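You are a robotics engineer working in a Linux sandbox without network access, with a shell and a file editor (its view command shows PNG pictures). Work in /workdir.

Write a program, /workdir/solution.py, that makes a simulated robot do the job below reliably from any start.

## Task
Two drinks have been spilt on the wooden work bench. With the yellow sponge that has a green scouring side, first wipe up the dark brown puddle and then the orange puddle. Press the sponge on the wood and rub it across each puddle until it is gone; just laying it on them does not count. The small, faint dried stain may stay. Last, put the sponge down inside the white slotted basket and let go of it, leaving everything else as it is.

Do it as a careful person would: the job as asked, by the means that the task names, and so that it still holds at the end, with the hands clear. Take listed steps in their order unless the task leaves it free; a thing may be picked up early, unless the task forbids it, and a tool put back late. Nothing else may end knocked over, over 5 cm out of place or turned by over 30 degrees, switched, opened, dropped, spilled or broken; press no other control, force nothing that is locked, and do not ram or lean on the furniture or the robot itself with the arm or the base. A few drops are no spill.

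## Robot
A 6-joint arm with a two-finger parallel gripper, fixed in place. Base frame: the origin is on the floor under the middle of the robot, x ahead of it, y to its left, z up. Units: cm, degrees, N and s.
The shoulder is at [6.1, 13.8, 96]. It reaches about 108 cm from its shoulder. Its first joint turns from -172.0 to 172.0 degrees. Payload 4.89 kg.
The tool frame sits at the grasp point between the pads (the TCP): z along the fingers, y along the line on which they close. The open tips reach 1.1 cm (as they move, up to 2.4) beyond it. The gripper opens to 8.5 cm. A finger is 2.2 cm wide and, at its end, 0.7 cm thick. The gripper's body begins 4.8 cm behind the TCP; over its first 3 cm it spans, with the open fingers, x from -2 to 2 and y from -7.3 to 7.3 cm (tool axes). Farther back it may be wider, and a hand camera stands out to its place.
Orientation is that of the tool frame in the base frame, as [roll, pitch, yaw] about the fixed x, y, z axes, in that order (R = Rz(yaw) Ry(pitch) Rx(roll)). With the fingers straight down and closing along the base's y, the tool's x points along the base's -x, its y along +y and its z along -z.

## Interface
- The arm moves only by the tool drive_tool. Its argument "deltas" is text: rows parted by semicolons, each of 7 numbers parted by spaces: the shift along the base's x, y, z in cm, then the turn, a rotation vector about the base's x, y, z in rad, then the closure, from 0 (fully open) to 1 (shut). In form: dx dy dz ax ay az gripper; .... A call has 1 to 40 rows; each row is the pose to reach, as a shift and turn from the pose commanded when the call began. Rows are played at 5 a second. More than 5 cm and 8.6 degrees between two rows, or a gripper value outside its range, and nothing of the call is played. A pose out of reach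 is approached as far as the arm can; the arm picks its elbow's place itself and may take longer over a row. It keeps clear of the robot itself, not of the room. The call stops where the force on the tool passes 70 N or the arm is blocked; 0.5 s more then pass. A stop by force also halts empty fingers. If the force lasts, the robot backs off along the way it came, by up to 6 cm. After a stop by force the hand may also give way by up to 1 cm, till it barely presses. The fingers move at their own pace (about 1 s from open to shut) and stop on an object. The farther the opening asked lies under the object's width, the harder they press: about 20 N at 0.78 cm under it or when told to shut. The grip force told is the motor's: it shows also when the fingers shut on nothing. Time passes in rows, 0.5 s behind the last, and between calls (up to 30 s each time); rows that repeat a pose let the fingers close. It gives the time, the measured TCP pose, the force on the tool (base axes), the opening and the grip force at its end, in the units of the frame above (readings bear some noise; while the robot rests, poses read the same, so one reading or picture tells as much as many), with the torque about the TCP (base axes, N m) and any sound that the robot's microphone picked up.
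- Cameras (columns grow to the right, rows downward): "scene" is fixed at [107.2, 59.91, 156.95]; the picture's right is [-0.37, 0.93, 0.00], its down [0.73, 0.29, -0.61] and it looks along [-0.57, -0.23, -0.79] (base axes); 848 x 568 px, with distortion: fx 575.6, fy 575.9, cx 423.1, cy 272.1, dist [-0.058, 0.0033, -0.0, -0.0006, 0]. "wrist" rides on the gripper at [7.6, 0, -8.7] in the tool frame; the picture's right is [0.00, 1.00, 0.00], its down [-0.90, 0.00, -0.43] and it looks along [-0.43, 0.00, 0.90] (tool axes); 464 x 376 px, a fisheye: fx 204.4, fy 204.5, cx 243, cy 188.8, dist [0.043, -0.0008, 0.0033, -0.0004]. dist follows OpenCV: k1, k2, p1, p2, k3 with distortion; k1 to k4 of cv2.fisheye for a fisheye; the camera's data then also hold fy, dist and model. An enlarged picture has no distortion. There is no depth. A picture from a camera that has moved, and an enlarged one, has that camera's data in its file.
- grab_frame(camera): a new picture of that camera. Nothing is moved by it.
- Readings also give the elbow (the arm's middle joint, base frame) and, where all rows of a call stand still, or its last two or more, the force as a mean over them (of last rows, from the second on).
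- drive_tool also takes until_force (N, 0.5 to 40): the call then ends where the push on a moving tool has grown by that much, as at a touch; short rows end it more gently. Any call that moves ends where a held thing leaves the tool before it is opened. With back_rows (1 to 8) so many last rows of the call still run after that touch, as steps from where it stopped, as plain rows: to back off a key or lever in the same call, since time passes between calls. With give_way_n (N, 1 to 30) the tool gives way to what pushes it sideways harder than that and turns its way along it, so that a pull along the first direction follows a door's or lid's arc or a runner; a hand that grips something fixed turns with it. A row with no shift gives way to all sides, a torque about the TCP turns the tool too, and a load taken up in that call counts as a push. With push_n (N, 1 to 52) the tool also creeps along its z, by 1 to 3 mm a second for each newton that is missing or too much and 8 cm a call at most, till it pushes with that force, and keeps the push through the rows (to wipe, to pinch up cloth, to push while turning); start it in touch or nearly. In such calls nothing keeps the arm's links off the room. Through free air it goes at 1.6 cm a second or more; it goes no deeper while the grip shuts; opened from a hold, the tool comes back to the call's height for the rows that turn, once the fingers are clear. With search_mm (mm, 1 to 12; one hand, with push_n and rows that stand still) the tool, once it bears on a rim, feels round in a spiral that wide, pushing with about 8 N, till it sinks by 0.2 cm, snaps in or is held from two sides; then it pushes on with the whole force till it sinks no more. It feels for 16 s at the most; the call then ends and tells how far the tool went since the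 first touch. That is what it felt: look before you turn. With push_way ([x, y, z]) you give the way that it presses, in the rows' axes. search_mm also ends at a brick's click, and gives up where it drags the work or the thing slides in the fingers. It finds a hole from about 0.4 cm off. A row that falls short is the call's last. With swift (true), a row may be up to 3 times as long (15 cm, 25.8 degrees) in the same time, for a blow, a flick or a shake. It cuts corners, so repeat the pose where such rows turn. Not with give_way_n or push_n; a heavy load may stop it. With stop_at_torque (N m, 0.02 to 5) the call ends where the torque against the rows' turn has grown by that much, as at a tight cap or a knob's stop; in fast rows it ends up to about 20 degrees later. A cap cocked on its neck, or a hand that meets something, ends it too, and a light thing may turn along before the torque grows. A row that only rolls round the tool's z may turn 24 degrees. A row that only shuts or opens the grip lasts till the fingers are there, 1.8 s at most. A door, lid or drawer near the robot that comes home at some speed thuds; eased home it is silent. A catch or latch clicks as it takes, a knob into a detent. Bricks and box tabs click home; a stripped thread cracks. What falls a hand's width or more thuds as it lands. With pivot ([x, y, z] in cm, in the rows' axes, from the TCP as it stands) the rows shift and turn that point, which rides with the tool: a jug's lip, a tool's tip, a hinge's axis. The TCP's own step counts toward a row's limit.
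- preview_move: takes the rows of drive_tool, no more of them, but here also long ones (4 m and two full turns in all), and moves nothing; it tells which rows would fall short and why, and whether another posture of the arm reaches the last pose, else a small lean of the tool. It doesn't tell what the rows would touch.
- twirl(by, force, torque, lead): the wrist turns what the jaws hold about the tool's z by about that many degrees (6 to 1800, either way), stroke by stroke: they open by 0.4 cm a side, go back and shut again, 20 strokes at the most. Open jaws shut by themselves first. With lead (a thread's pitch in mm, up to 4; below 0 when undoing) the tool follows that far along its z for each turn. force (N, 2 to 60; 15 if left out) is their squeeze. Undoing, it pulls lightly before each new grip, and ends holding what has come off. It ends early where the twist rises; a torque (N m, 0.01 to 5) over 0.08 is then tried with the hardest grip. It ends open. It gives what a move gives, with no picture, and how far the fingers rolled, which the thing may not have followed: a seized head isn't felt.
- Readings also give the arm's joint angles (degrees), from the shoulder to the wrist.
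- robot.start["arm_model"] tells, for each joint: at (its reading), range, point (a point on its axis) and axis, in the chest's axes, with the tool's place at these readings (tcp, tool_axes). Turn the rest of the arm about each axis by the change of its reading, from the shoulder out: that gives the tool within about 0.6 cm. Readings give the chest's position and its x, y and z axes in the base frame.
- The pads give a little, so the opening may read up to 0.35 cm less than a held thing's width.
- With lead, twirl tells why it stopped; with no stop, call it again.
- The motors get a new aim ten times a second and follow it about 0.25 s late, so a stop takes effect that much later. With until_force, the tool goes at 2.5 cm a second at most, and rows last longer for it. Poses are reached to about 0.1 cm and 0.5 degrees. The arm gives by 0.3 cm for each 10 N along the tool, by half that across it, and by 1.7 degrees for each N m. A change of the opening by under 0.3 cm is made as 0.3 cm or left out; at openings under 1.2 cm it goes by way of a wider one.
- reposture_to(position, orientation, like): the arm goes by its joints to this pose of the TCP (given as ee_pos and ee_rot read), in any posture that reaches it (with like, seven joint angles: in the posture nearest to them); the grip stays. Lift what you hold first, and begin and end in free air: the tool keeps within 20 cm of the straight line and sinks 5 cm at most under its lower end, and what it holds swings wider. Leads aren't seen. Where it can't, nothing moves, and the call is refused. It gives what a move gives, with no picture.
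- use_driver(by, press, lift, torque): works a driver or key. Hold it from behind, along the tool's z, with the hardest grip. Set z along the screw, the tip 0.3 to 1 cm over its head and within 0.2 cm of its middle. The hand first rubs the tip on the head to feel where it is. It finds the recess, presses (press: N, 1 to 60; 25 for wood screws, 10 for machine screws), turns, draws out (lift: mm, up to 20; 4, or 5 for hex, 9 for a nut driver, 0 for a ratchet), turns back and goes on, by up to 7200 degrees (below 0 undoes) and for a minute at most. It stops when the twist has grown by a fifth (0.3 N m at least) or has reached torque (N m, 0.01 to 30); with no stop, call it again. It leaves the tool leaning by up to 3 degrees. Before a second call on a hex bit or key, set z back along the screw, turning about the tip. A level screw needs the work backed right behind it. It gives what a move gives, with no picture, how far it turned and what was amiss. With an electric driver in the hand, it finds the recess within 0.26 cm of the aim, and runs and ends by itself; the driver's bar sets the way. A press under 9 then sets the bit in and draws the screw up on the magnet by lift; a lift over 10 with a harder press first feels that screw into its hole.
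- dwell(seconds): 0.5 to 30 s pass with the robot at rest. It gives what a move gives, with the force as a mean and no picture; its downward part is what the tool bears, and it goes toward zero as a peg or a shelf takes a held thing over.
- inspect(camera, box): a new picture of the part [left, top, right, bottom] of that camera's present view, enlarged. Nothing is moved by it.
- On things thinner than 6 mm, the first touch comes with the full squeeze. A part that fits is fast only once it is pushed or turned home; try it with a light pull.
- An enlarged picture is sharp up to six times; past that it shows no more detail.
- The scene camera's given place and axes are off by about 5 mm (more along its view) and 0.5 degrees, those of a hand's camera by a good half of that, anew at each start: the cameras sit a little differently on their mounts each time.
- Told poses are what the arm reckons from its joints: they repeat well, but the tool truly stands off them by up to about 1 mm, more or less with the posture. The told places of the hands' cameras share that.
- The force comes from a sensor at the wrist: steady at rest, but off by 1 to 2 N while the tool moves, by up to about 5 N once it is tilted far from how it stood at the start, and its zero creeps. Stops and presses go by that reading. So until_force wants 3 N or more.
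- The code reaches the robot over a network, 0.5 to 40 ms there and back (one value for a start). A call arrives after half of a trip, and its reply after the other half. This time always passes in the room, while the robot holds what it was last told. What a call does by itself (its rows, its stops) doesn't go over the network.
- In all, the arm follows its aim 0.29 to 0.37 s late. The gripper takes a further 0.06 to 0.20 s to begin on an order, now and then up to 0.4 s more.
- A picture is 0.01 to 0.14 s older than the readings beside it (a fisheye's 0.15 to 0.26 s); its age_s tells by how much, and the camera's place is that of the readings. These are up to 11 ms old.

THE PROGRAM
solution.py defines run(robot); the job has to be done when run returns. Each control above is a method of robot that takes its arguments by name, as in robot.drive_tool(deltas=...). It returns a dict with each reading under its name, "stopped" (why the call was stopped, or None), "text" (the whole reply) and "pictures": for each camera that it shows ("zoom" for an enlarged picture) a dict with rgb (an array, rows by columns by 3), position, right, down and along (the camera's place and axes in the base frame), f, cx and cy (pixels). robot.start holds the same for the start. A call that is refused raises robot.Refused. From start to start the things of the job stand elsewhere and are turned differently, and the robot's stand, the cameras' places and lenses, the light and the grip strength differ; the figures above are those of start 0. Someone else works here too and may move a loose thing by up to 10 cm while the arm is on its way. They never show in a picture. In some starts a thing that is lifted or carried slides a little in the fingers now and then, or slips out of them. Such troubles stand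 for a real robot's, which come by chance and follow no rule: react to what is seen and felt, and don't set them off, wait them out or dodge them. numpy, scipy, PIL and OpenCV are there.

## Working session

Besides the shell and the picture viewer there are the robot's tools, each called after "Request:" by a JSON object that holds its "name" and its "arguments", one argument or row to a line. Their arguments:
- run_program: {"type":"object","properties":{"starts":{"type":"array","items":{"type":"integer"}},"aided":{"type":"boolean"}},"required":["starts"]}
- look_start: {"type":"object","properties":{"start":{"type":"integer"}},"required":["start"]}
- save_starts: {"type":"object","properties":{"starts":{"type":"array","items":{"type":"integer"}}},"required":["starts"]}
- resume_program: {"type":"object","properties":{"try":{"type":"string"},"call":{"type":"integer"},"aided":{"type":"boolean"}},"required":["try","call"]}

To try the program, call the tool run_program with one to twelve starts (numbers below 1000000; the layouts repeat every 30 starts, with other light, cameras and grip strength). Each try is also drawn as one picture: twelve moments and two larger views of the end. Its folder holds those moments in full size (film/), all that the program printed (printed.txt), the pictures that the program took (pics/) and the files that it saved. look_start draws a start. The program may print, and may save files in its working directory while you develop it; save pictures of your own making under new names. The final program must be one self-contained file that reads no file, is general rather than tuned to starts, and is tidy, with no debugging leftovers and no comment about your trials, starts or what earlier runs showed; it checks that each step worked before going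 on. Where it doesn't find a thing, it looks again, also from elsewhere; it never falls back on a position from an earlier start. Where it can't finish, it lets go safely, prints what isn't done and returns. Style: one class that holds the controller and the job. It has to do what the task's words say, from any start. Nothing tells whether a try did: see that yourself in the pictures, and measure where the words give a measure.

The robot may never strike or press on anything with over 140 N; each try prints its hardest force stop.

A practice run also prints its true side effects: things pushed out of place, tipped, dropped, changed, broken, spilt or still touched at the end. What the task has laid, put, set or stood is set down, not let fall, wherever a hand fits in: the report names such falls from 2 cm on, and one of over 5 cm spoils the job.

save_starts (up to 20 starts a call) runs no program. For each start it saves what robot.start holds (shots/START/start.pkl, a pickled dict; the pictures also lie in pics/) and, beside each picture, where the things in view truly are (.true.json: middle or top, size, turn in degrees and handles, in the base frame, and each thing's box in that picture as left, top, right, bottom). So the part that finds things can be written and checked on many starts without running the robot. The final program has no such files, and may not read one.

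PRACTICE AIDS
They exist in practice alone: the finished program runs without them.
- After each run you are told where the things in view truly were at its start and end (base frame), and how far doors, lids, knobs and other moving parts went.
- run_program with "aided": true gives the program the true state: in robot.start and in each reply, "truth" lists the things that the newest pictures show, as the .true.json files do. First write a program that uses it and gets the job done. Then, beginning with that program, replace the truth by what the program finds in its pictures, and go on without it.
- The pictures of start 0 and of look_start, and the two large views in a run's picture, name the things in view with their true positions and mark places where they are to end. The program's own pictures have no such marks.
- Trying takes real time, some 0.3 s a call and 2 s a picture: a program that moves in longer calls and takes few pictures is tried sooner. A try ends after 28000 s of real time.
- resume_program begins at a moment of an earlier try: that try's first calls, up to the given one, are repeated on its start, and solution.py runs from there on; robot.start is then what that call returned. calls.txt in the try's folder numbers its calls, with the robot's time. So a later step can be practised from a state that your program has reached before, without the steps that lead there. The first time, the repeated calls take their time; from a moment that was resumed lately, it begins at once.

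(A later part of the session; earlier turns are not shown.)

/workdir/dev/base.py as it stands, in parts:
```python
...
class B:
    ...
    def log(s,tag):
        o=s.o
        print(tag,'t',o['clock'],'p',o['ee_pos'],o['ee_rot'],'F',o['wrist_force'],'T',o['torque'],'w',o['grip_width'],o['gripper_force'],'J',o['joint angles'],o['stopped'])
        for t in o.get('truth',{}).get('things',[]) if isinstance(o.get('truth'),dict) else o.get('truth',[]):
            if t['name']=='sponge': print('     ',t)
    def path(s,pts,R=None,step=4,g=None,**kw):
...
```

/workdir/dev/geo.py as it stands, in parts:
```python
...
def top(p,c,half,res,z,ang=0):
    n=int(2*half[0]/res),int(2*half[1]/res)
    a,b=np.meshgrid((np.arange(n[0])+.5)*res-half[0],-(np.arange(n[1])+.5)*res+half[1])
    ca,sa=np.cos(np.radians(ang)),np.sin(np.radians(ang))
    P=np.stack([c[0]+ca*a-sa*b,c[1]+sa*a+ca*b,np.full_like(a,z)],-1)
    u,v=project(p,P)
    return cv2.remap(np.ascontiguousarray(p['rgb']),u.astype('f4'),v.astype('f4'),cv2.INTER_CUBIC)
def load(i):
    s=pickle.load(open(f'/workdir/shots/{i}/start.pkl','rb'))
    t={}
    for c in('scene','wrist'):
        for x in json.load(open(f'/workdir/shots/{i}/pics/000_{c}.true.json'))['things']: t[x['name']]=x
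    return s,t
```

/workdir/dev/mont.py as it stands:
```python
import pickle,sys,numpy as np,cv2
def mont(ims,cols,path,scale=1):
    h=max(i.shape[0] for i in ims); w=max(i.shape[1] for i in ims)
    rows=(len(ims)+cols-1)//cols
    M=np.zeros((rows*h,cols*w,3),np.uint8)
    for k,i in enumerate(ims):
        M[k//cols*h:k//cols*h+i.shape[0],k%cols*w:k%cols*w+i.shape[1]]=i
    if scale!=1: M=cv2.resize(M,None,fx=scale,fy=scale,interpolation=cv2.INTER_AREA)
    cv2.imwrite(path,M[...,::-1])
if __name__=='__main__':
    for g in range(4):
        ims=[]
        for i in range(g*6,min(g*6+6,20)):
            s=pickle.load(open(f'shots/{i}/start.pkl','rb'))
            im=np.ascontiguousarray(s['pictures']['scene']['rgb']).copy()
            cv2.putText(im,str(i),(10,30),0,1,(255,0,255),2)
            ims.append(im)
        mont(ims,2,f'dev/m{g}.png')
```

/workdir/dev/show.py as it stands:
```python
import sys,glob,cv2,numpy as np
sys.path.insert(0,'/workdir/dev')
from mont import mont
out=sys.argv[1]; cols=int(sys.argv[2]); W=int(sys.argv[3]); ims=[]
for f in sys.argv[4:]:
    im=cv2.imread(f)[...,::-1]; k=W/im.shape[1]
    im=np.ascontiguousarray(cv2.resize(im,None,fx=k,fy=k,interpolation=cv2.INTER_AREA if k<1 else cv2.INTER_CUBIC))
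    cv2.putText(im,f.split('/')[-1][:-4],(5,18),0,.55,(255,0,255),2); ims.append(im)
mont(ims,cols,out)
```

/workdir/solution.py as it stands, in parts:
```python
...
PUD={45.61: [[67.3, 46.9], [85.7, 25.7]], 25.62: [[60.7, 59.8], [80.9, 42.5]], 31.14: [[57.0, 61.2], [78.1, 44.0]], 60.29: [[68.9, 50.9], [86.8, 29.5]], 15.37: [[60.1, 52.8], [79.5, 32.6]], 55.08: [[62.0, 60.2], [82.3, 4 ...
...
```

Request:
{"name": "run_program", "arguments": {
  "starts": [13,14,15,16,17,18,19],
  "aided": true
}}

```text
start 13: the program ran to its end; ended at 14 s after 12 calls; force stops 0; side effects: sponge was laid on the spill, not wiped over it; picture: runs/004_start13/film.png
truly, at the start (base frame, cm): sponge middle [83.1, 50.9, 77.6]; white basket top [56.4, 60.6, 76.3], turned -48.0 degrees; slotted basket middle [56.4, 60.6, 80.5], turned -51.0 degrees
truly, at the end (base frame, cm): sponge middle [83.1, 50.9, 77.6]; white basket top [56.4, 60.6, 76.3], turned -48.0 degrees; new paperback middle [106.3, 29.3, 78.2], turned -58.0 degrees; paperback book middle [106.2, 28.9, 76.8], turned -45.0 degrees; recipe card middle [94.6, 41.5, 76.1], turned -47.0 degrees; right bench drawer middle [97.5, 21.2, 64.5], slid to 0.0 (shut 0.0, open 32.0); cassette middle [116.2, 15.1, 76.4], turned -61.0 degrees; recipe card middle [101.4, 49.0, 76.1], turned -54.0 degrees; rubber stamp middle [113.0, 43.5, 79.9], turned -51.0 degrees; disc player play key middle [125.3, 24.5, 80.1], slid to -0.0 (shut 0.0, open 0.2); disc player skip key middle [127.1, 22.3, 80.1], slid to -0.0 (shut 0.0, open 0.2); disc player open catch middle [127.6, 25.8, 80.7], slid to -0.0 (shut 0.0, open 0.6); cassette middle [124.0, 4.8, 76.4], turned -43.0 degrees; disc player middle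 [129.6, 32.6, 78.5], turned -51.0 degrees; disc player lid middle [131.1, 33.8, 81.3], turned to 0.1 degrees (shut 0.0, open 100.0); cassette middle [130.7, 10.9, 76.4], turned -56.0 degrees
truly, parts that move: left bench drawer slides from 0 (shut) to 320 (open) mm: 0 at the start, 0 to 0 on the way, 0 at the end; iron heat dial turns from 0 (shut) to 270 (open) degrees: 0 at the start, 0 to 0 on the way, 0 at the end; right bench drawer slides from 0 (shut) to 320 (open) mm: 0 at the start, 0 to 0 on the way, 0 at the end; disc player play key slides from 0 (shut) to 2 (open) mm: -0 at the start, -0 to -0 on the way, -0 at the end; disc player skip key slides from 0 (shut) to 2 (open) mm: -0 at the start, -0 to -0 on the way, -0 at the end; disc player open catch slides from 0 (shut) to 6 (open) mm: -0 at the start, -0 to -0 on the way, -0 at the end; disc player lid turns from 0 (shut) to 100 (open) degrees: 0.1 at the start, 0.1 to 0.1 on the way, 0.1 at the end
v t 3.2 p [72.2, 43.29, 105.99] [-180.0, -0.1, -146.9] F [0.3, -0.3, 0.0] T [0.06, 0.05, -0.01] w 8.53 0.0 J [23.4, 42.9, 0.0, 42.5, 85.3, 90.0, -9.7] None
      {'name': 'sponge', 'centre': [83.1, 50.9, 77.6], 'corners': [[85.7, 55.6, 76.3], [79.8, 55.1, 77.7], [80.5, 46.2, 78.9], [86.5, 46.7, 77.7]], 'top_z': 79.2}
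v t 6.0 p [57.43, 62.91, 99.97] [-180.0, 15.2, -129.2] F [0.2, 0.1, 0.1] T [0.01, 0.04, -0.02] w 8.53 0.0 J [40.4, 37.5, 0.0, 65.7, 118.1, 87.3, -10.0] None
      {'name': 'sponge', 'centre': [83.1, 50.9, 77.6], 'corners': [[85.7, 55.6, 76.3], [79.8, 55.1, 77.7], [80.5, 46.2, 78.9], [86.5, 46.7, 77.7]], 'top_z': 79.2}
v t 9.9 p [83.05, 51.04, 90.08] [179.8, 24.8, -146.7] F [0.4, 0.2, -0.6] T [0.02, 0.02, -0.04] w 8.53 0.0 J [24.1, 55.1, 0.0, 53.3, 132.9, 86.0, -8.3] None
      {'name': 'sponge', 'centre': [83.1, 50.9, 77.6], 'corners': [[85.7, 55.6, 76.3], [79.8, 55.1, 77.7], [80.5, 46.2, 78.9], [86.5, 46.7, 77.7]], 'top_z': 79.2}
v t 13.7 p [92.01, 21.53, 91.87] [-179.7, 20.1, -166.0] F [0.2, 0.6, -0.3] T [-0.07, 0.02, -0.05] w 8.53 0.1 J [4.5, 49.9, 0.0, 58.2, 128.0, 87.0, -8.9] None
      {'name': 'sponge', 'centre': [83.1, 50.9, 77.6], 'corners': [[85.7, 55.6, 76.3], [79.8, 55.1, 77.7], [80.5, 46.2, 78.9], [86.5, 46.7, 77.7]], 'top_z': 79.2}

start 14: the program ran to its end; ended at 13 s after 12 calls; force stops 0; side effects: sponge was laid on the spill, not wiped over it; picture: runs/004_start14/film.png
truly, at the start (base frame, cm): sponge middle [73.1, 47.4, 77.6]
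truly, at the end (base frame, cm): sponge middle [73.1, 47.4, 77.6]; new paperback middle [100.5, 48.5, 78.2], turned -51.0 degrees; paperback book middle [100.4, 48.2, 76.8], turned -38.0 degrees; recipe card middle [87.5, 59.3, 76.1], turned -40.0 degrees; right bench drawer middle [92.7, 39.5, 64.5], slid to 0.0 (shut 0.0, open 32.0); cassette middle [111.9, 35.7, 76.4], turned -54.0 degrees; rubber stamp middle [105.4, 63.5, 79.9], turned -44.0 degrees; recipe card middle [93.3, 67.5, 76.1], turned -47.0 degrees; disc player open catch middle [122.0, 47.5, 80.7], slid to -0.0 (shut 0.0, open 0.6); cassette middle [121.0, 26.3, 76.4], turned -36.0 degrees; disc player middle [123.3, 54.6, 78.5], turned -44.0 degrees; cassette middle [126.8, 33.1, 76.4], turned -49.0 degrees; disc player lid middle [124.6, 55.9, 81.3], turned to 0.1 degrees (shut 0.0, open 100.0)
truly, parts that move: left bench drawer slides from 0 (shut) to 320 (open) mm: 0 at the start, 0 to 0 on the way, 0 at the end; iron heat dial turns from 0 (shut) to 270 (open) degrees: 0 at the start, 0 to 0 on the way, 0 at the end; right bench drawer slides from 0 (shut) to 320 (open) mm: 0 at the start, 0 to 0 on the way, 0 at the end; disc player lid turns from 0 (shut) to 100 (open) degrees: 0.1 at the start, 0.1 to 0.1 on the way, 0.1 at the end; disc player open catch slides from 0 (shut) to 6 (open) mm: -0 at the start, -0 to -0 on the way, -0 at the end
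v t 3.6 p [64.92, 56.47, 105.98] [-179.8, 0.2, -136.3] F [-0.4, -0.2, -0.5] T [0.02, -0.05, 0.0] w 8.52 0.0 J [34.4, 48.2, 0.0, 33.3, 81.7, 90.2, -9.3] None
      {'name': 'sponge', 'centre': [73.1, 47.4, 77.6], 'corners': [[78.1, 49.6, 76.3], [69.2, 51.2, 76.3], [68.2, 45.3, 76.3], [77.0, 43.7, 77.7]], 'top_z': 79.2}
v t 6.6 p [47.82, 74.06, 99.97] [179.7, 14.9, -119.5] F [0.2, -0.5, -1.2] T [0.1, 0.0, 0.05] w 8.52 0.0 J [50.7, 43.5, 0.0, 55.3, 113.5, 87.2, -9.5] None
      {'name': 'sponge', 'centre': [73.1, 47.4, 77.6], 'corners': [[78.1, 49.6, 76.3], [69.2, 51.2, 76.3], [68.2, 45.3, 76.3], [77.0, 43.7, 77.7]], 'top_z': 79.2}
v t 9.9 p [73.14, 47.42, 90.05] [180.0, 24.8, -144.4] F [-1.4, 0.8, -0.7] T [-0.1, -0.22, -0.07] w 8.52 0.1 J [24.5, 41.2, 0.0, 79.6, 145.3, 85.4, -10.1] None
      {'name': 'sponge', 'centre': [73.1, 47.4, 77.6], 'corners': [[78.1, 49.6, 76.3], [69.2, 51.2, 76.3], [68.2, 45.3, 76.3], [77.0, 43.7, 77.7]], 'top_z': 79.2}
v t 13.4 p [87.14, 37.76, 92.0] [-180.0, 20.0, -155.4] F [-0.9, 0.8, -0.3] T [-0.14, -0.15, -0.04] w 8.52 0.1 J [15.5, 51.2, 0.0, 55.4, 126.4, 86.9, -8.6] None
      {'name': 'sponge', 'centre': [73.1, 47.4, 77.6], 'corners': [[78.1, 49.6, 76.3], [69.2, 51.2, 76.3], [68.2, 45.3, 76.3], [77.0, 43.7, 77.7]], 'top_z': 79.2}

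start 15: the program ran to its end; ended at 13 s after 12 calls; force stops 0; side effects: sponge was laid on the spill, not wiped over it; picture: runs/004_start15/film.png
truly, at the start (base frame, cm): sponge middle [73.2, 38.1, 77.6]; white basket top [47.1, 65.3, 76.3], turned -47.0 degrees
truly, at the end (base frame, cm): sponge middle [73.2, 38.1, 77.6]; white basket top [47.1, 65.3, 76.3], turned -47.0 degrees; new paperback middle [97.3, 34.5, 78.2], turned -57.0 degrees; paperback book middle [97.2, 34.2, 76.8], turned -44.0 degrees; recipe card middle [85.5, 46.6, 76.1], turned -46.0 degrees; cassette middle [107.3, 20.5, 76.4], turned -60.0 degrees; right bench drawer middle [88.6, 26.4, 64.5], slid to 0.0 (shut 0.0, open 32.0); rubber stamp middle [103.8, 48.8, 79.9], turned -50.0 degrees; disc player play key middle [116.4, 30.0, 80.1], slid to -0.0 (shut 0.0, open 0.2); recipe card middle [92.2, 54.1, 76.1], turned -53.0 degrees; disc player skip key middle [118.2, 27.8, 80.1], slid to -0.0 (shut 0.0, open 0.2); disc player open catch middle [118.6, 31.2, 80.7], slid to -0.0 (shut 0.0, open 0.6); cassette middle [115.3, 10.2, 76.4], turned -42.0 degrees; disc player middle [120.6, 38.1, 78.5], turned -50.0 degrees; disc player lid middle [122.1, 39.3, 81.3], turned to 0.1 degrees (shut 0.0, open 100.0); cassette middle [121.9, 16.4, 76.4], turned -55.0 degrees
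truly, parts that move: left bench drawer slides from 0 (shut) to 320 (open) mm: 0 at the start, 0 to 0 on the way, 0 at the end; iron heat dial turns from 0 (shut) to 270 (open) degrees: 0 at the start, 0 to 0 on the way, 0 at the end; right bench drawer slides from 0 (shut) to 320 (open) mm: 0 at the start, 0 to 0 on the way, 0 at the end; disc player play key slides from 0 (shut) to 2 (open) mm: -0 at the start, -0 to -0 on the way, -0 at the end; disc player skip key slides from 0 (shut) to 2 (open) mm: -0 at the start, -0 to -0 on the way, -0 at the end; disc player open catch slides from 0 (shut) to 6 (open) mm: -0 at the start, -0 to -0 on the way, -0 at the end; disc player lid turns from 0 (shut) to 100 (open) degrees: 0.1 at the start, 0.1 to 0.1 on the way, 0.1 at the end
v t 3.7 p [66.93, 46.35, 106.05] [-180.0, 0.2, -142.5] F [0.1, -0.1, 0.1] T [0.01, 0.02, -0.03] w 8.51 0.1 J [27.2, 37.9, 0.0, 51.1, 89.2, 90.0, -10.3] None
      {'name': 'sponge', 'centre': [73.2, 38.1, 77.6], 'corners': [[77.0, 41.9, 77.7], [68.2, 40.1, 78.9], [69.4, 34.2, 76.3], [78.2, 36.1, 76.3]], 'top_z': 79.2}
v t 6.6 p [51.63, 65.73, 99.98] [179.9, 14.6, -125.0] F [0.2, 0.5, 0.8] T [-0.06, 0.03, -0.02] w 8.51 0.1 J [44.8, 36.0, 0.0, 68.1, 118.4, 87.3, -9.9] None
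      {'name': 'sponge', 'centre': [73.2, 38.1, 77.6], 'corners': [[77.0, 41.9, 77.7], [68.2, 40.1, 78.9], [69.4, 34.2, 76.3], [78.2, 36.1, 76.3]], 'top_z': 79.2}
v t 10.7 p [73.11, 38.22, 90.0] [179.9, 25.1, -150.3] F [0.1, 1.5, 1.4] T [-0.22, 0.08, -0.09] w 8.51 0.1 J [18.1, 35.5, 0.0, 90.2, 150.2, 85.0, -10.6] None
      {'name': 'sponge', 'centre': [73.2, 38.1, 77.6], 'corners': [[77.0, 41.9, 77.7], [68.2, 40.1, 78.9], [69.4, 34.2, 76.3], [78.2, 36.1, 76.3]], 'top_z': 79.2}
v t 13.3 p [86.69, 25.76, 91.94] [-179.8, 20.1, -162.2] F [-0.6, 1.0, 0.8] T [-0.13, -0.05, -0.07] w 8.51 0.2 J [7.6, 44.2, 0.0, 68.6, 132.6, 86.8, -9.5] None
      {'name': 'sponge', 'centre': [73.2, 38.1, 77.6], 'corners': [[77.0, 41.9, 77.7], [68.2, 40.1, 78.9], [69.4, 34.2, 76.3], [78.2, 36.1, 76.3]], 'top_z': 79.2}

start 16: the program ran to its end; ended at 14 s after 12 calls; force stops 0; side effects: sponge was laid on the spill, not wiped over it; picture: runs/004_start16/film.png
truly, at the start (base frame, cm): sponge middle [71.0, 60.7, 77.6]; slotted basket middle [45.5, 68.2, 80.5], turned -44.0 degrees
truly, at the end (base frame, cm): sponge middle [71.0, 60.7, 77.6]; new paperback middle [98.5, 42.6, 78.2], turned -51.0 degrees; paperback book middle [98.5, 42.3, 76.8], turned -38.0 degrees; recipe card middle [85.6, 53.4, 76.1], turned -40.0 degrees; cassette middle [109.9, 29.7, 76.4], turned -54.0 degrees; recipe card middle [91.5, 61.6, 76.1], turned -47.0 degrees; rubber stamp middle [103.6, 57.5, 79.9], turned -44.0 degrees; disc player open catch middle [120.1, 41.5, 80.7], slid to -0.0 (shut 0.0, open 0.6); cassette middle [118.9, 20.2, 76.4], turned -36.0 degrees; disc player middle [121.4, 48.5, 78.5], turned -44.0 degrees; disc player lid middle [122.7,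 49.9, 81.3], turned to 0.1 degrees (shut 0.0, open 100.0); cassette middle [124.8, 27.0, 76.4], turned -49.0 degrees
truly, parts that move: iron heat dial turns from 0 (shut) to 270 (open) degrees: 0 at the start, 0 to 0 on the way, 0 at the end; disc player play key slides from 0 (shut) to 2 (open) mm: -0 at the start, -0 to -0 on the way, -0 at the end; disc player skip key slides from 0 (shut) to 2 (open) mm: -0 at the start, -0 to -0 on the way, -0 at the end; disc player open catch slides from 0 (shut) to 6 (open) mm: -0 at the start, -0 to -0 on the way, -0 at the end; disc player lid turns from 0 (shut) to 100 (open) degrees: 0.1 at the start, 0.1 to 0.1 on the way, 0.1 at the end
v t 3.4 p [63.64, 54.01, 105.95] [-180.0, -0.2, -136.9] F [-0.6, 0.5, 0.4] T [-0.1, -0.07, -0.01] w 8.53 0.0 J [33.4, 42.7, 0.0, 42.9, 85.5, 90.0, -9.8] None
      {'name': 'sponge', 'centre': [71.0, 60.7, 77.6], 'corners': [[72.9, 65.8, 77.7], [65.7, 60.5, 78.9], [69.2, 55.6, 76.3], [76.4, 60.9, 76.3]], 'top_z': 79.2}
v t 7.3 p [47.12, 72.17, 100.08] [179.9, 15.1, -119.5] F [-0.5, 0.0, 0.0] T [0.0, -0.06, -0.02] w 8.53 0.1 J [50.2, 40.2, 0.0, 60.8, 115.9, 87.2, -9.9] None
      {'name': 'sponge', 'centre': [71.0, 60.7, 77.6], 'corners': [[72.9, 65.8, 77.7], [65.7, 60.5, 78.9], [69.2, 55.6, 76.3], [76.4, 60.9, 76.3]], 'top_z': 79.2}
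v t 11.1 p [70.91, 60.8, 89.99] [-179.9, 25.2, -136.7] F [-0.4, 0.6, -1.8] T [-0.02, -0.1, -0.02] w 8.53 0.0 J [33.3, 49.9, 0.0, 63.8, 138.5, 85.9, -9.0] None
      {'name': 'sponge', 'centre': [71.0, 60.7, 77.6], 'corners': [[72.9, 65.8, 77.7], [65.7, 60.5, 78.9], [69.2, 55.6, 76.3], [76.4, 60.9, 76.3]], 'top_z': 79.2}
v t 14.2 p [85.29, 34.6, 92.0] [180.0, 20.2, -156.7] F [0.1, 1.3, -1.5] T [-0.15, -0.02, -0.05] w 8.53 0.1 J [13.7, 46.7, 0.0, 64.0, 130.6, 86.7, -9.0] None
      {'name': 'sponge', 'centre': [71.0, 60.7, 77.6], 'corners': [[72.9, 65.8, 77.7], [65.7, 60.5, 78.9], [69.2, 55.6, 76.3], [76.4, 60.9, 76.3]], 'top_z': 79.2}

start 17: the program ran to its end; ended at 15 s after 12 calls; force stops 0; side effects: sponge was laid on the spill, not wiped over it; picture: runs/004_start17/film.png
truly, at the start (base frame, cm): sponge middle [62.9, 49.4, 77.6]; white basket top [37.5, 72.9, 76.3], turned -38.0 degrees
truly, at the end (base frame, cm): sponge middle [62.9, 49.4, 77.6]; white basket top [37.5, 72.9, 76.3], turned -38.0 degrees; new paperback middle [91.9, 50.3, 78.2], turned -48.0 degrees; paperback book middle [91.8, 49.9, 76.8], turned -35.0 degrees; recipe card middle [78.4, 60.4, 76.1], turned -37.0 degrees; cassette middle [103.9, 38.0, 76.4], turned -51.0 degrees; recipe card middle [83.8, 68.9, 76.1], turned -44.0 degrees; rubber stamp middle [96.1, 65.4, 79.9], turned -41.0 degrees; disc player open catch middle [113.4, 50.3, 80.7], slid to -0.0 (shut 0.0, open 0.6); cassette middle [113.4, 29.0, 76.4], turned -33.0 degrees; disc player middle [114.3, 57.4, 78.5], turned -41.0 degrees; disc player lid middle [115.6, 58.8, 81.3], turned to 0.1 degrees (shut 0.0, open 100.0); cassette middle [118.9, 36.1, 76.4], turned -46.0 degrees
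truly, parts that move: iron heat dial turns from 0 (shut) to 270 (open) degrees: 0 at the start, 0 to 0 on the way, 0 at the end; disc player open catch slides from 0 (shut) to 6 (open) mm: -0 at the start, -0 to -0 on the way, -0 at the end; disc player lid turns from 0 (shut) to 100 (open) degrees: 0.1 at the start, 0.1 to 0.1 on the way, 0.1 at the end
v t 4.8 p [56.39, 59.13, 106.05] [-179.8, 0.0, -130.6] F [0.0, -0.7, -0.3] T [0.1, -0.01, 0.0] w 8.5 0.0 J [39.7, 40.1, 0.0, 47.4, 87.6, 90.2, -9.7] None
      {'name': 'sponge', 'centre': [62.9, 49.4, 77.6], 'corners': [[65.0, 54.4, 76.3], [57.5, 49.4, 76.3], [60.8, 44.4, 77.7], [68.3, 49.4, 78.9]], 'top_z': 79.2}
v t 8.5 p [38.83, 76.26, 99.9] [179.8, 14.9, -113.2] F [0.2, -0.2, -0.7] T [0.05, 0.05, 0.03] w 8.5 0.1 J [56.6, 40.3, 0.0, 61.0, 116.0, 87.2, -9.8] None
      {'name': 'sponge', 'centre': [62.9, 49.4, 77.6], 'corners': [[65.0, 54.4, 76.3], [57.5, 49.4, 76.3], [60.8, 44.4, 77.7], [68.3, 49.4, 78.9]], 'top_z': 79.2}
v t 12.5 p [62.81, 49.53, 90.02] [-179.8, 25.0, -138.8] F [0.3, -1.6, -0.1] T [0.24, 0.08, 0.1] w 8.5 0.1 J [29.3, 33.4, 0.0, 93.8, 151.7, 85.2, -10.8] None
      {'name': 'sponge', 'centre': [62.9, 49.4, 77.6], 'corners': [[65.0, 54.4, 76.3], [57.5, 49.4, 76.3], [60.8, 44.4, 77.7], [68.3, 49.4, 78.9]], 'top_z': 79.2}
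v t 14.9 p [79.07, 40.87, 92.0] [179.8, 20.3, -150.8] F [-0.2, -1.0, 0.0] T [0.15, 0.0, 0.05] w 8.5 0.0 J [18.9, 42.8, 0.0, 71.1, 133.9, 86.3, -9.7] None
      {'name': 'sponge', 'centre': [62.9, 49.4, 77.6], 'corners': [[65.0, 54.4, 76.3], [57.5, 49.4, 76.3], [60.8, 44.4, 77.7], [68.3, 49.4, 78.9]], 'top_z': 79.2}

start 18: the program ran to its end; ended at 15 s after 12 calls; force stops 0; side effects: sponge was laid on the spill, not wiped over it; picture: runs/004_start18/film.png
truly, at the start (base frame, cm): sponge middle [79.3, 51.2, 77.6]; white basket top [55.7, 62.2, 76.3], turned -47.0 degrees
truly, at the end (base frame, cm): sponge middle [79.3, 51.2, 77.6]; white basket top [55.7, 62.2, 76.3], turned -47.0 degrees; new paperback middle [105.9, 31.5, 78.2], turned -57.0 degrees; paperback book middle [105.8, 31.1, 76.8], turned -44.0 degrees; recipe card middle [94.2, 43.5, 76.1], turned -46.0 degrees; right bench drawer middle [97.3, 23.3, 64.5], slid to 0.0 (shut 0.0, open 32.0); cassette middle [116.0, 17.4, 76.4], turned -60.0 degrees; rubber stamp middle [112.5, 45.8, 79.9], turned -50.0 degrees; recipe card middle [100.9, 51.1, 76.1], turned -53.0 degrees; disc player play key middle [125.0, 26.9, 80.1], slid to -0.0 (shut 0.0, open 0.2); disc player skip key middle [126.8, 24.7, 80.1], slid to -0.0 (shut 0.0, open 0.2); disc player open catch middle [127.3, 28.1, 80.7], slid to -0.0 (shut 0.0, open 0.6); cassette middle [123.9, 7.1, 76.4], turned -42.0 degrees; disc player middle [129.3, 35.0, 78.5], turned -50.0 degrees; disc player lid middle [130.7, 36.2, 81.3], turned to 0.1 degrees (shut 0.0, open 100.0); cassette middle [130.5, 13.3, 76.4], turned -55.0 degrees
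truly, parts that move: left bench drawer slides from 0 (shut) to 320 (open) mm: 0 at the start, 0 to 0 on the way, 0 at the end; iron heat dial turns from 0 (shut) to 270 (open) degrees: 0 at the start, 0 to 0 on the way, 0 at the end; right bench drawer slides from 0 (shut) to 320 (open) mm: 0 at the start, 0 to 0 on the way, 0 at the end; disc player play key slides from 0 (shut) to 2 (open) mm: -0 at the start, -0 to -0 on the way, -0 at the end; disc player skip key slides from 0 (shut) to 2 (open) mm: -0 at the start, -0 to -0 on the way, -0 at the end; disc player open catch slides from 0 (shut) to 6 (open) mm: -0 at the start, -0 to -0 on the way, -0 at the end; disc player lid turns from 0 (shut) to 100 (open) degrees: 0.1 at the start, 0.1 to 0.1 on the way, 0.1 at the end
v t 4.2 p [72.79, 45.85, 106.06] [180.0, 0.1, -145.5] F [0.1, 0.7, 0.8] T [-0.1, 0.0, -0.01] w 8.53 0.0 J [25.0, 46.8, 0.0, 35.6, 82.5, 90.0, -9.6] None
      {'name': 'sponge', 'centre': [79.3, 51.2, 77.6], 'corners': [[84.7, 50.5, 76.3], [77.9, 56.4, 77.7], [74.0, 51.8, 76.3], [80.8, 46.0, 76.3]], 'top_z': 79.2}
v t 7.9 p [57.88, 65.51, 99.93] [179.9, 14.7, -128.6] F [0.5, -0.3, 1.6] T [0.03, 0.11, -0.01] w 8.53 0.1 J [41.6, 41.3, 0.0, 59.2, 114.9, 87.5, -9.4] None
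      {'name': 'sponge', 'centre': [79.3, 51.2, 77.6], 'corners': [[84.7, 50.5, 76.3], [77.9, 56.4, 77.7], [74.0, 51.8, 76.3], [80.8, 46.0, 76.3]], 'top_z': 79.2}
v t 11.6 p [79.16, 51.3, 90.04] [-179.9, 25.2, -144.7] F [0.2, 0.6, 1.2] T [-0.08, 0.11, -0.05] w 8.53 0.1 J [25.3, 50.4, 0.0, 62.6, 138.0, 85.9, -9.0] None
      {'name': 'sponge', 'centre': [79.3, 51.2, 77.6], 'corners': [[84.7, 50.5, 76.3], [77.9, 56.4, 77.7], [74.0, 51.8, 76.3], [80.8, 46.0, 76.3]], 'top_z': 79.2}
v t 14.8 p [92.69, 24.39, 91.95] [180.0, 19.9, -164.7] F [0.8, 0.7, 0.9] T [-0.09, 0.17, -0.05] w 8.53 0.1 J [6.3, 52.2, 0.0, 53.6, 125.5, 86.9, -8.5] None
      {'name': 'sponge', 'centre': [79.3, 51.2, 77.6], 'corners': [[84.7, 50.5, 76.3], [77.9, 56.4, 77.7], [74.0, 51.8, 76.3], [80.8, 46.0, 76.3]], 'top_z': 79.2}

start 19: the program ran to its end; ended at 13 s after 12 calls; force stops 0; side effects: sponge was laid on the spill, not wiped over it; picture: runs/004_start19/film.png
truly, at the start (base frame, cm): sponge middle [84.9, 56.2, 77.6]; white basket top [56.6, 66.6, 76.3], turned -44.0 degrees; slotted basket middle [56.6, 66.6, 80.5], turned -47.0 degrees
truly, at the end (base frame, cm): sponge middle [84.9, 56.2, 77.6]; white basket top [56.6, 66.6, 76.3], turned -44.0 degrees; new paperback middle [108.3, 38.4, 78.2], turned -54.0 degrees; paperback book middle [108.2, 38.0, 76.8], turned -41.0 degrees; recipe card middle [96.0, 49.8, 76.1], turned -43.0 degrees; cassette middle [119.1, 24.8, 76.4], turned -57.0 degrees; rubber stamp middle [114.1, 53.0, 79.9], turned -47.0 degrees; recipe card middle [102.3, 57.7, 76.1], turned -50.0 degrees; disc player open catch middle [129.8, 36.1, 80.7], slid to -0.0 (shut 0.0, open 0.6); cassette middle [127.5, 15.0, 76.4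], turned -39.0 degrees; disc player middle [131.4, 43.1, 78.5], turned -47.0 degrees; disc player lid middle [132.8, 44.4, 81.3], turned to 0.1 degrees (shut 0.0, open 100.0); cassette middle [133.8, 21.4, 76.4], turned -52.0 degrees
truly, parts that move: iron heat dial turns from 0 (shut) to 270 (open) degrees: 0 at the start, 0 to 0 on the way, 0 at the end; disc player play key slides from 0 (shut) to 2 (open) mm: -0 at the start, -0 to -0 on the way, -0 at the end; disc player skip key slides from 0 (shut) to 2 (open) mm: -0 at the start, -0 to -0 on the way, -0 at the end; disc player open catch slides from 0 (shut) to 6 (open) mm: -0 at the start, -0 to -0 on the way, -0 at the end; disc player lid turns from 0 (shut) to 100 (open) degrees: 0.1 at the start, 0.1 to 0.1 on the way, 0.1 at the end
v t 3.7 p [74.42, 51.06, 105.97] [179.8, 0.3, -143.3] F [0.0, -0.2, 0.2] T [0.04, 0.0, 0.0] w 8.52 0.1 J [27.6, 63.4, 0.0, 3.9, 67.6, 89.8, -9.1] None
      {'name': 'sponge', 'centre': [84.9, 56.2, 77.6], 'corners': [[88.9, 59.7, 78.9], [83.1, 61.3, 76.3], [80.9, 52.6, 76.3], [86.6, 51.1, 77.7]], 'top_z': 79.2}
v t 6.6 p [58.65, 69.73, 100.04] [-179.9, 14.7, -127.0] F [1.0, 0.0, 0.5] T [-0.01, 0.16, 0.02] w 8.52 0.0 J [43.5, 47.6, 0.0, 47.8, 110.0, 87.7, -9.2] None
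      {'name': 'sponge', 'centre': [84.9, 56.2, 77.6], 'corners': [[88.9, 59.7, 78.9], [83.1, 61.3, 76.3], [80.9, 52.6, 76.3], [86.6, 51.1, 77.7]], 'top_z': 79.2}
v t 9.8 p [84.96, 56.21, 89.99] [-179.8, 25.0, -144.7] F [0.8, 1.1, 0.5] T [-0.18, 0.16, -0.04] w 8.52 0.1 J [26.6, 63.5, 0.0, 37.1, 125.3, 86.5, -7.9] None
      {'name': 'sponge', 'centre': [84.9, 56.2, 77.6], 'corners': [[88.9, 59.7, 78.9], [83.1, 61.3, 76.3], [80.9, 52.6, 76.3], [86.6, 51.1, 77.7]], 'top_z': 79.2}
v t 12.9 p [95.35, 30.98, 92.04] [-179.9, 20.1, -160.5] F [0.8, 1.2, 0.6] T [-0.16, 0.15, -0.05] w 8.52 0.0 J [10.2, 60.5, 0.0, 37.6, 118.0, 86.9, -8.8] None
      {'name': 'sponge', 'centre': [84.9, 56.2, 77.6], 'corners': [[88.9, 59.7, 78.9], [83.1, 61.3, 76.3], [80.9, 52.6, 76.3], [86.6, 51.1, 77.7]], 'top_z': 79.2}
```

```bash
cd /workdir; ls runs/003_start0/pics; python3 dev/show.py dev/a.png 4 440 $(for s in 003_start1 003_start5 003_start10 004_start15; do ls runs/$s/pics/*_wrist.png | tail -4; done)
```

```text
000_scene.json
000_scene.png
000_wrist.json
000_wrist.png
003_wrist.json
003_wrist.png
007_wrist.json
007_wrist.png
010_wrist.json
010_wrist.png
014_wrist.json
014_wrist.png
```

View /workdir/dev/a.png

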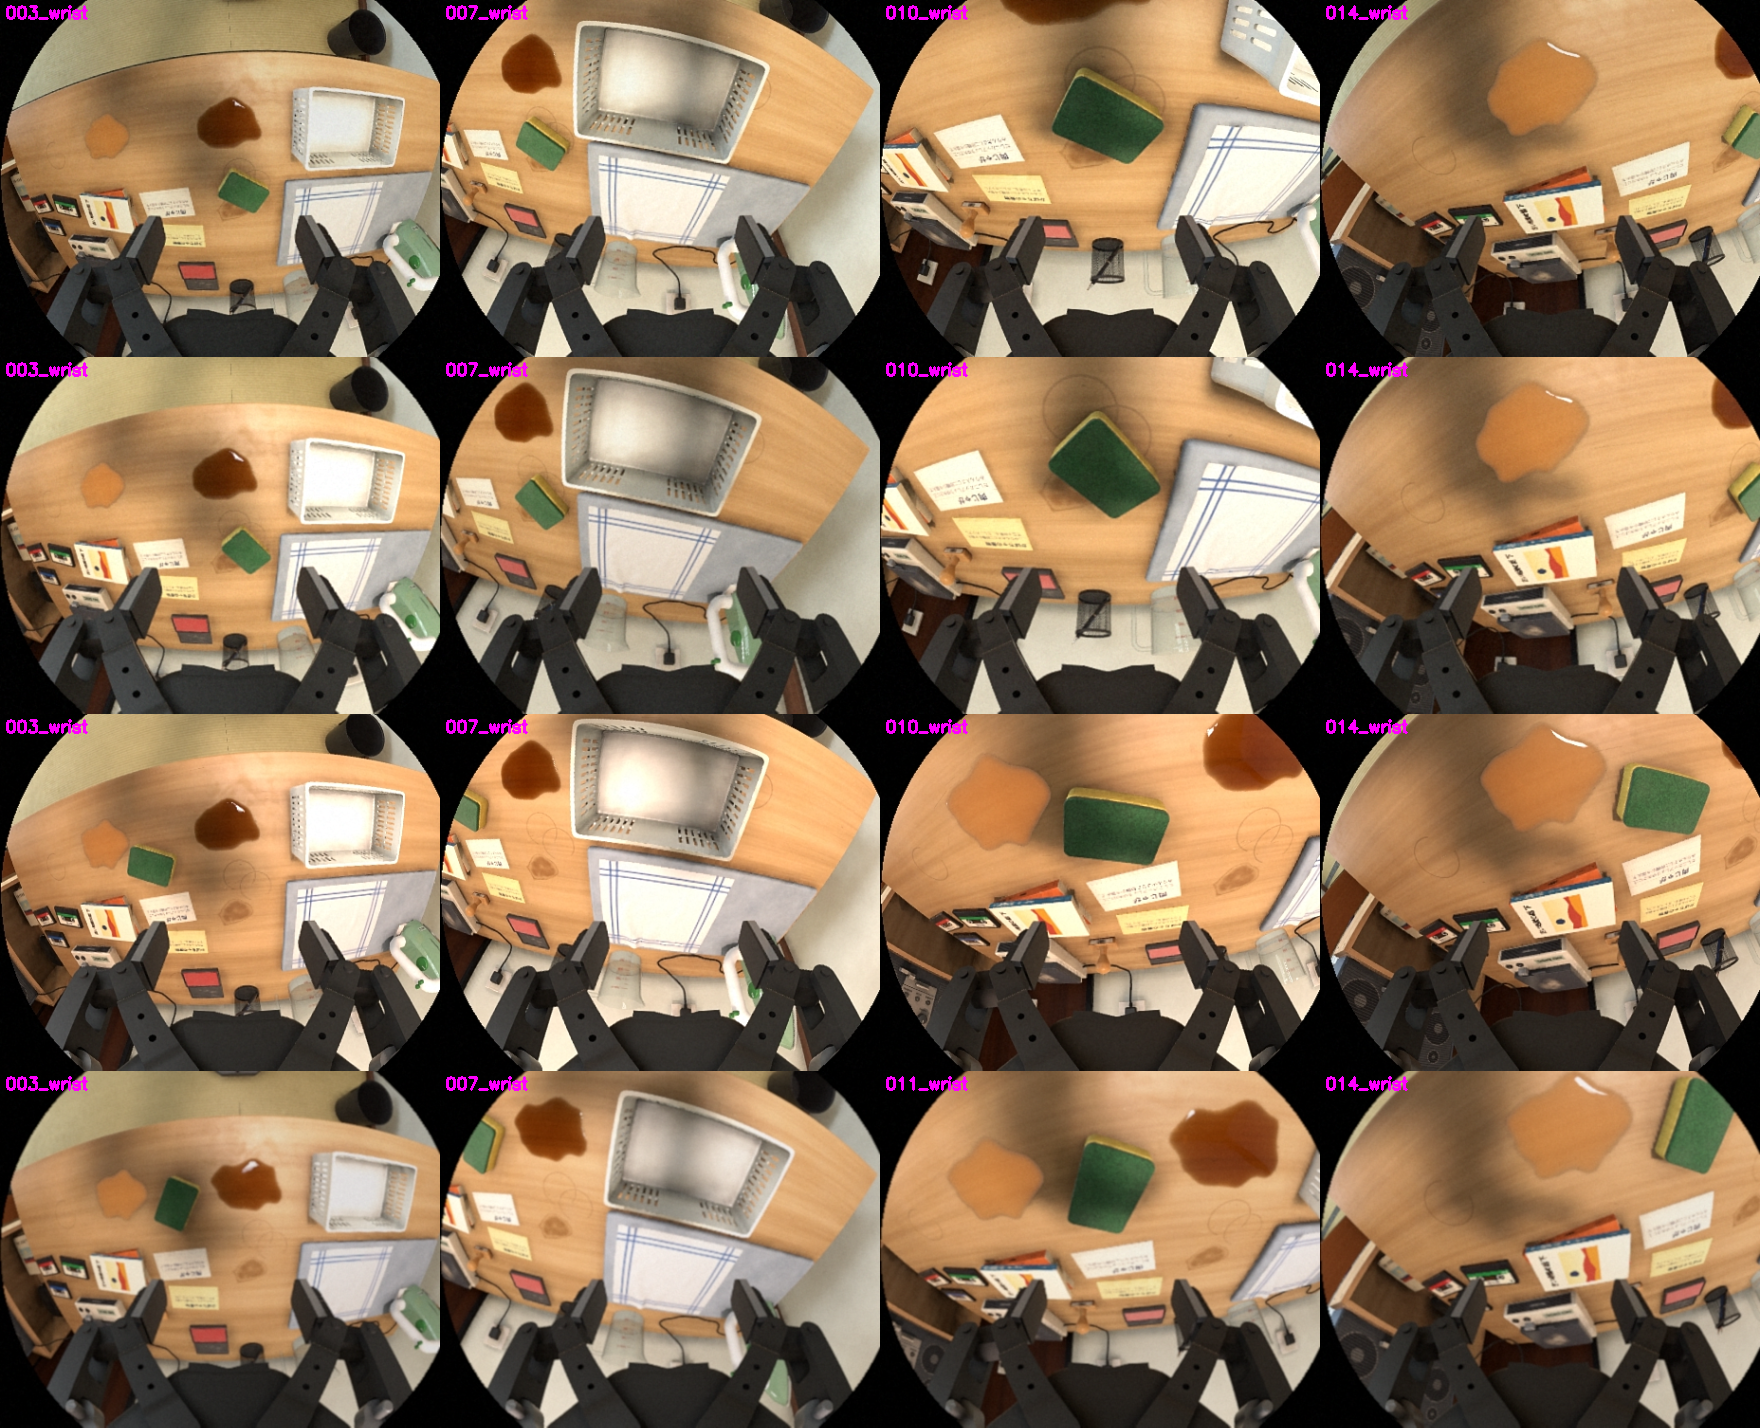

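```bash
cd /workdir; cat >> dev/geo.py <<'E'
import glob,os
def pic(f):
    p=json.load(open(f[:-4]+'.json'))
    p={k:(np.array(v) if isinstance(v,list) else v) for k,v in p.items()}
    p['rgb']=cv2.imread(f)[...,::-1].copy(); return p
def survey(i):
    d=glob.glob(f'/workdir/runs/00[34]_start{i}')
    return [pic(f) for f in sorted(glob.glob(d[0]+'/pics/*_wrist.png'))[1:]] if d else None
E
cat > dev/t5.py <<'E'
import sys; sys.path.insert(0,'dev')
from geo import *; from mont import mont
exec(open('dev/pud.txt').read())
ims=[]
for i in (0,1,2,5,8,10,11,13,15,16,18,19):
    s,t=load(i); br,og=PUD[round(s['ee_pos'][0],2)]; P=survey(i)
    for p in (P[0],P[3]):
        im=top(p,og,(15,15),.15,76,0)
        f=np.log(cv2.GaussianBlur(im.astype('f4'),(0,0),1)+4)
        a=f[...,0]-f[...,1]; b=f[...,1]-f[...,2]
        wood=(a>.12)&(a<.6)&(b>.2)&(b<.8)&(im[...,0]>90)
        da=a-np.median(a[wood]); db=b-np.median(b[wood])
        g=lambda x:np.clip(np.dstack([x]*3)*500+100,0,255).astype('u1')
        ims+=[im,g(da),g(db)]
mont(ims,12,'dev/a.png',.75)
E
python3 dev/t5.py
```

```text
(no output)
```

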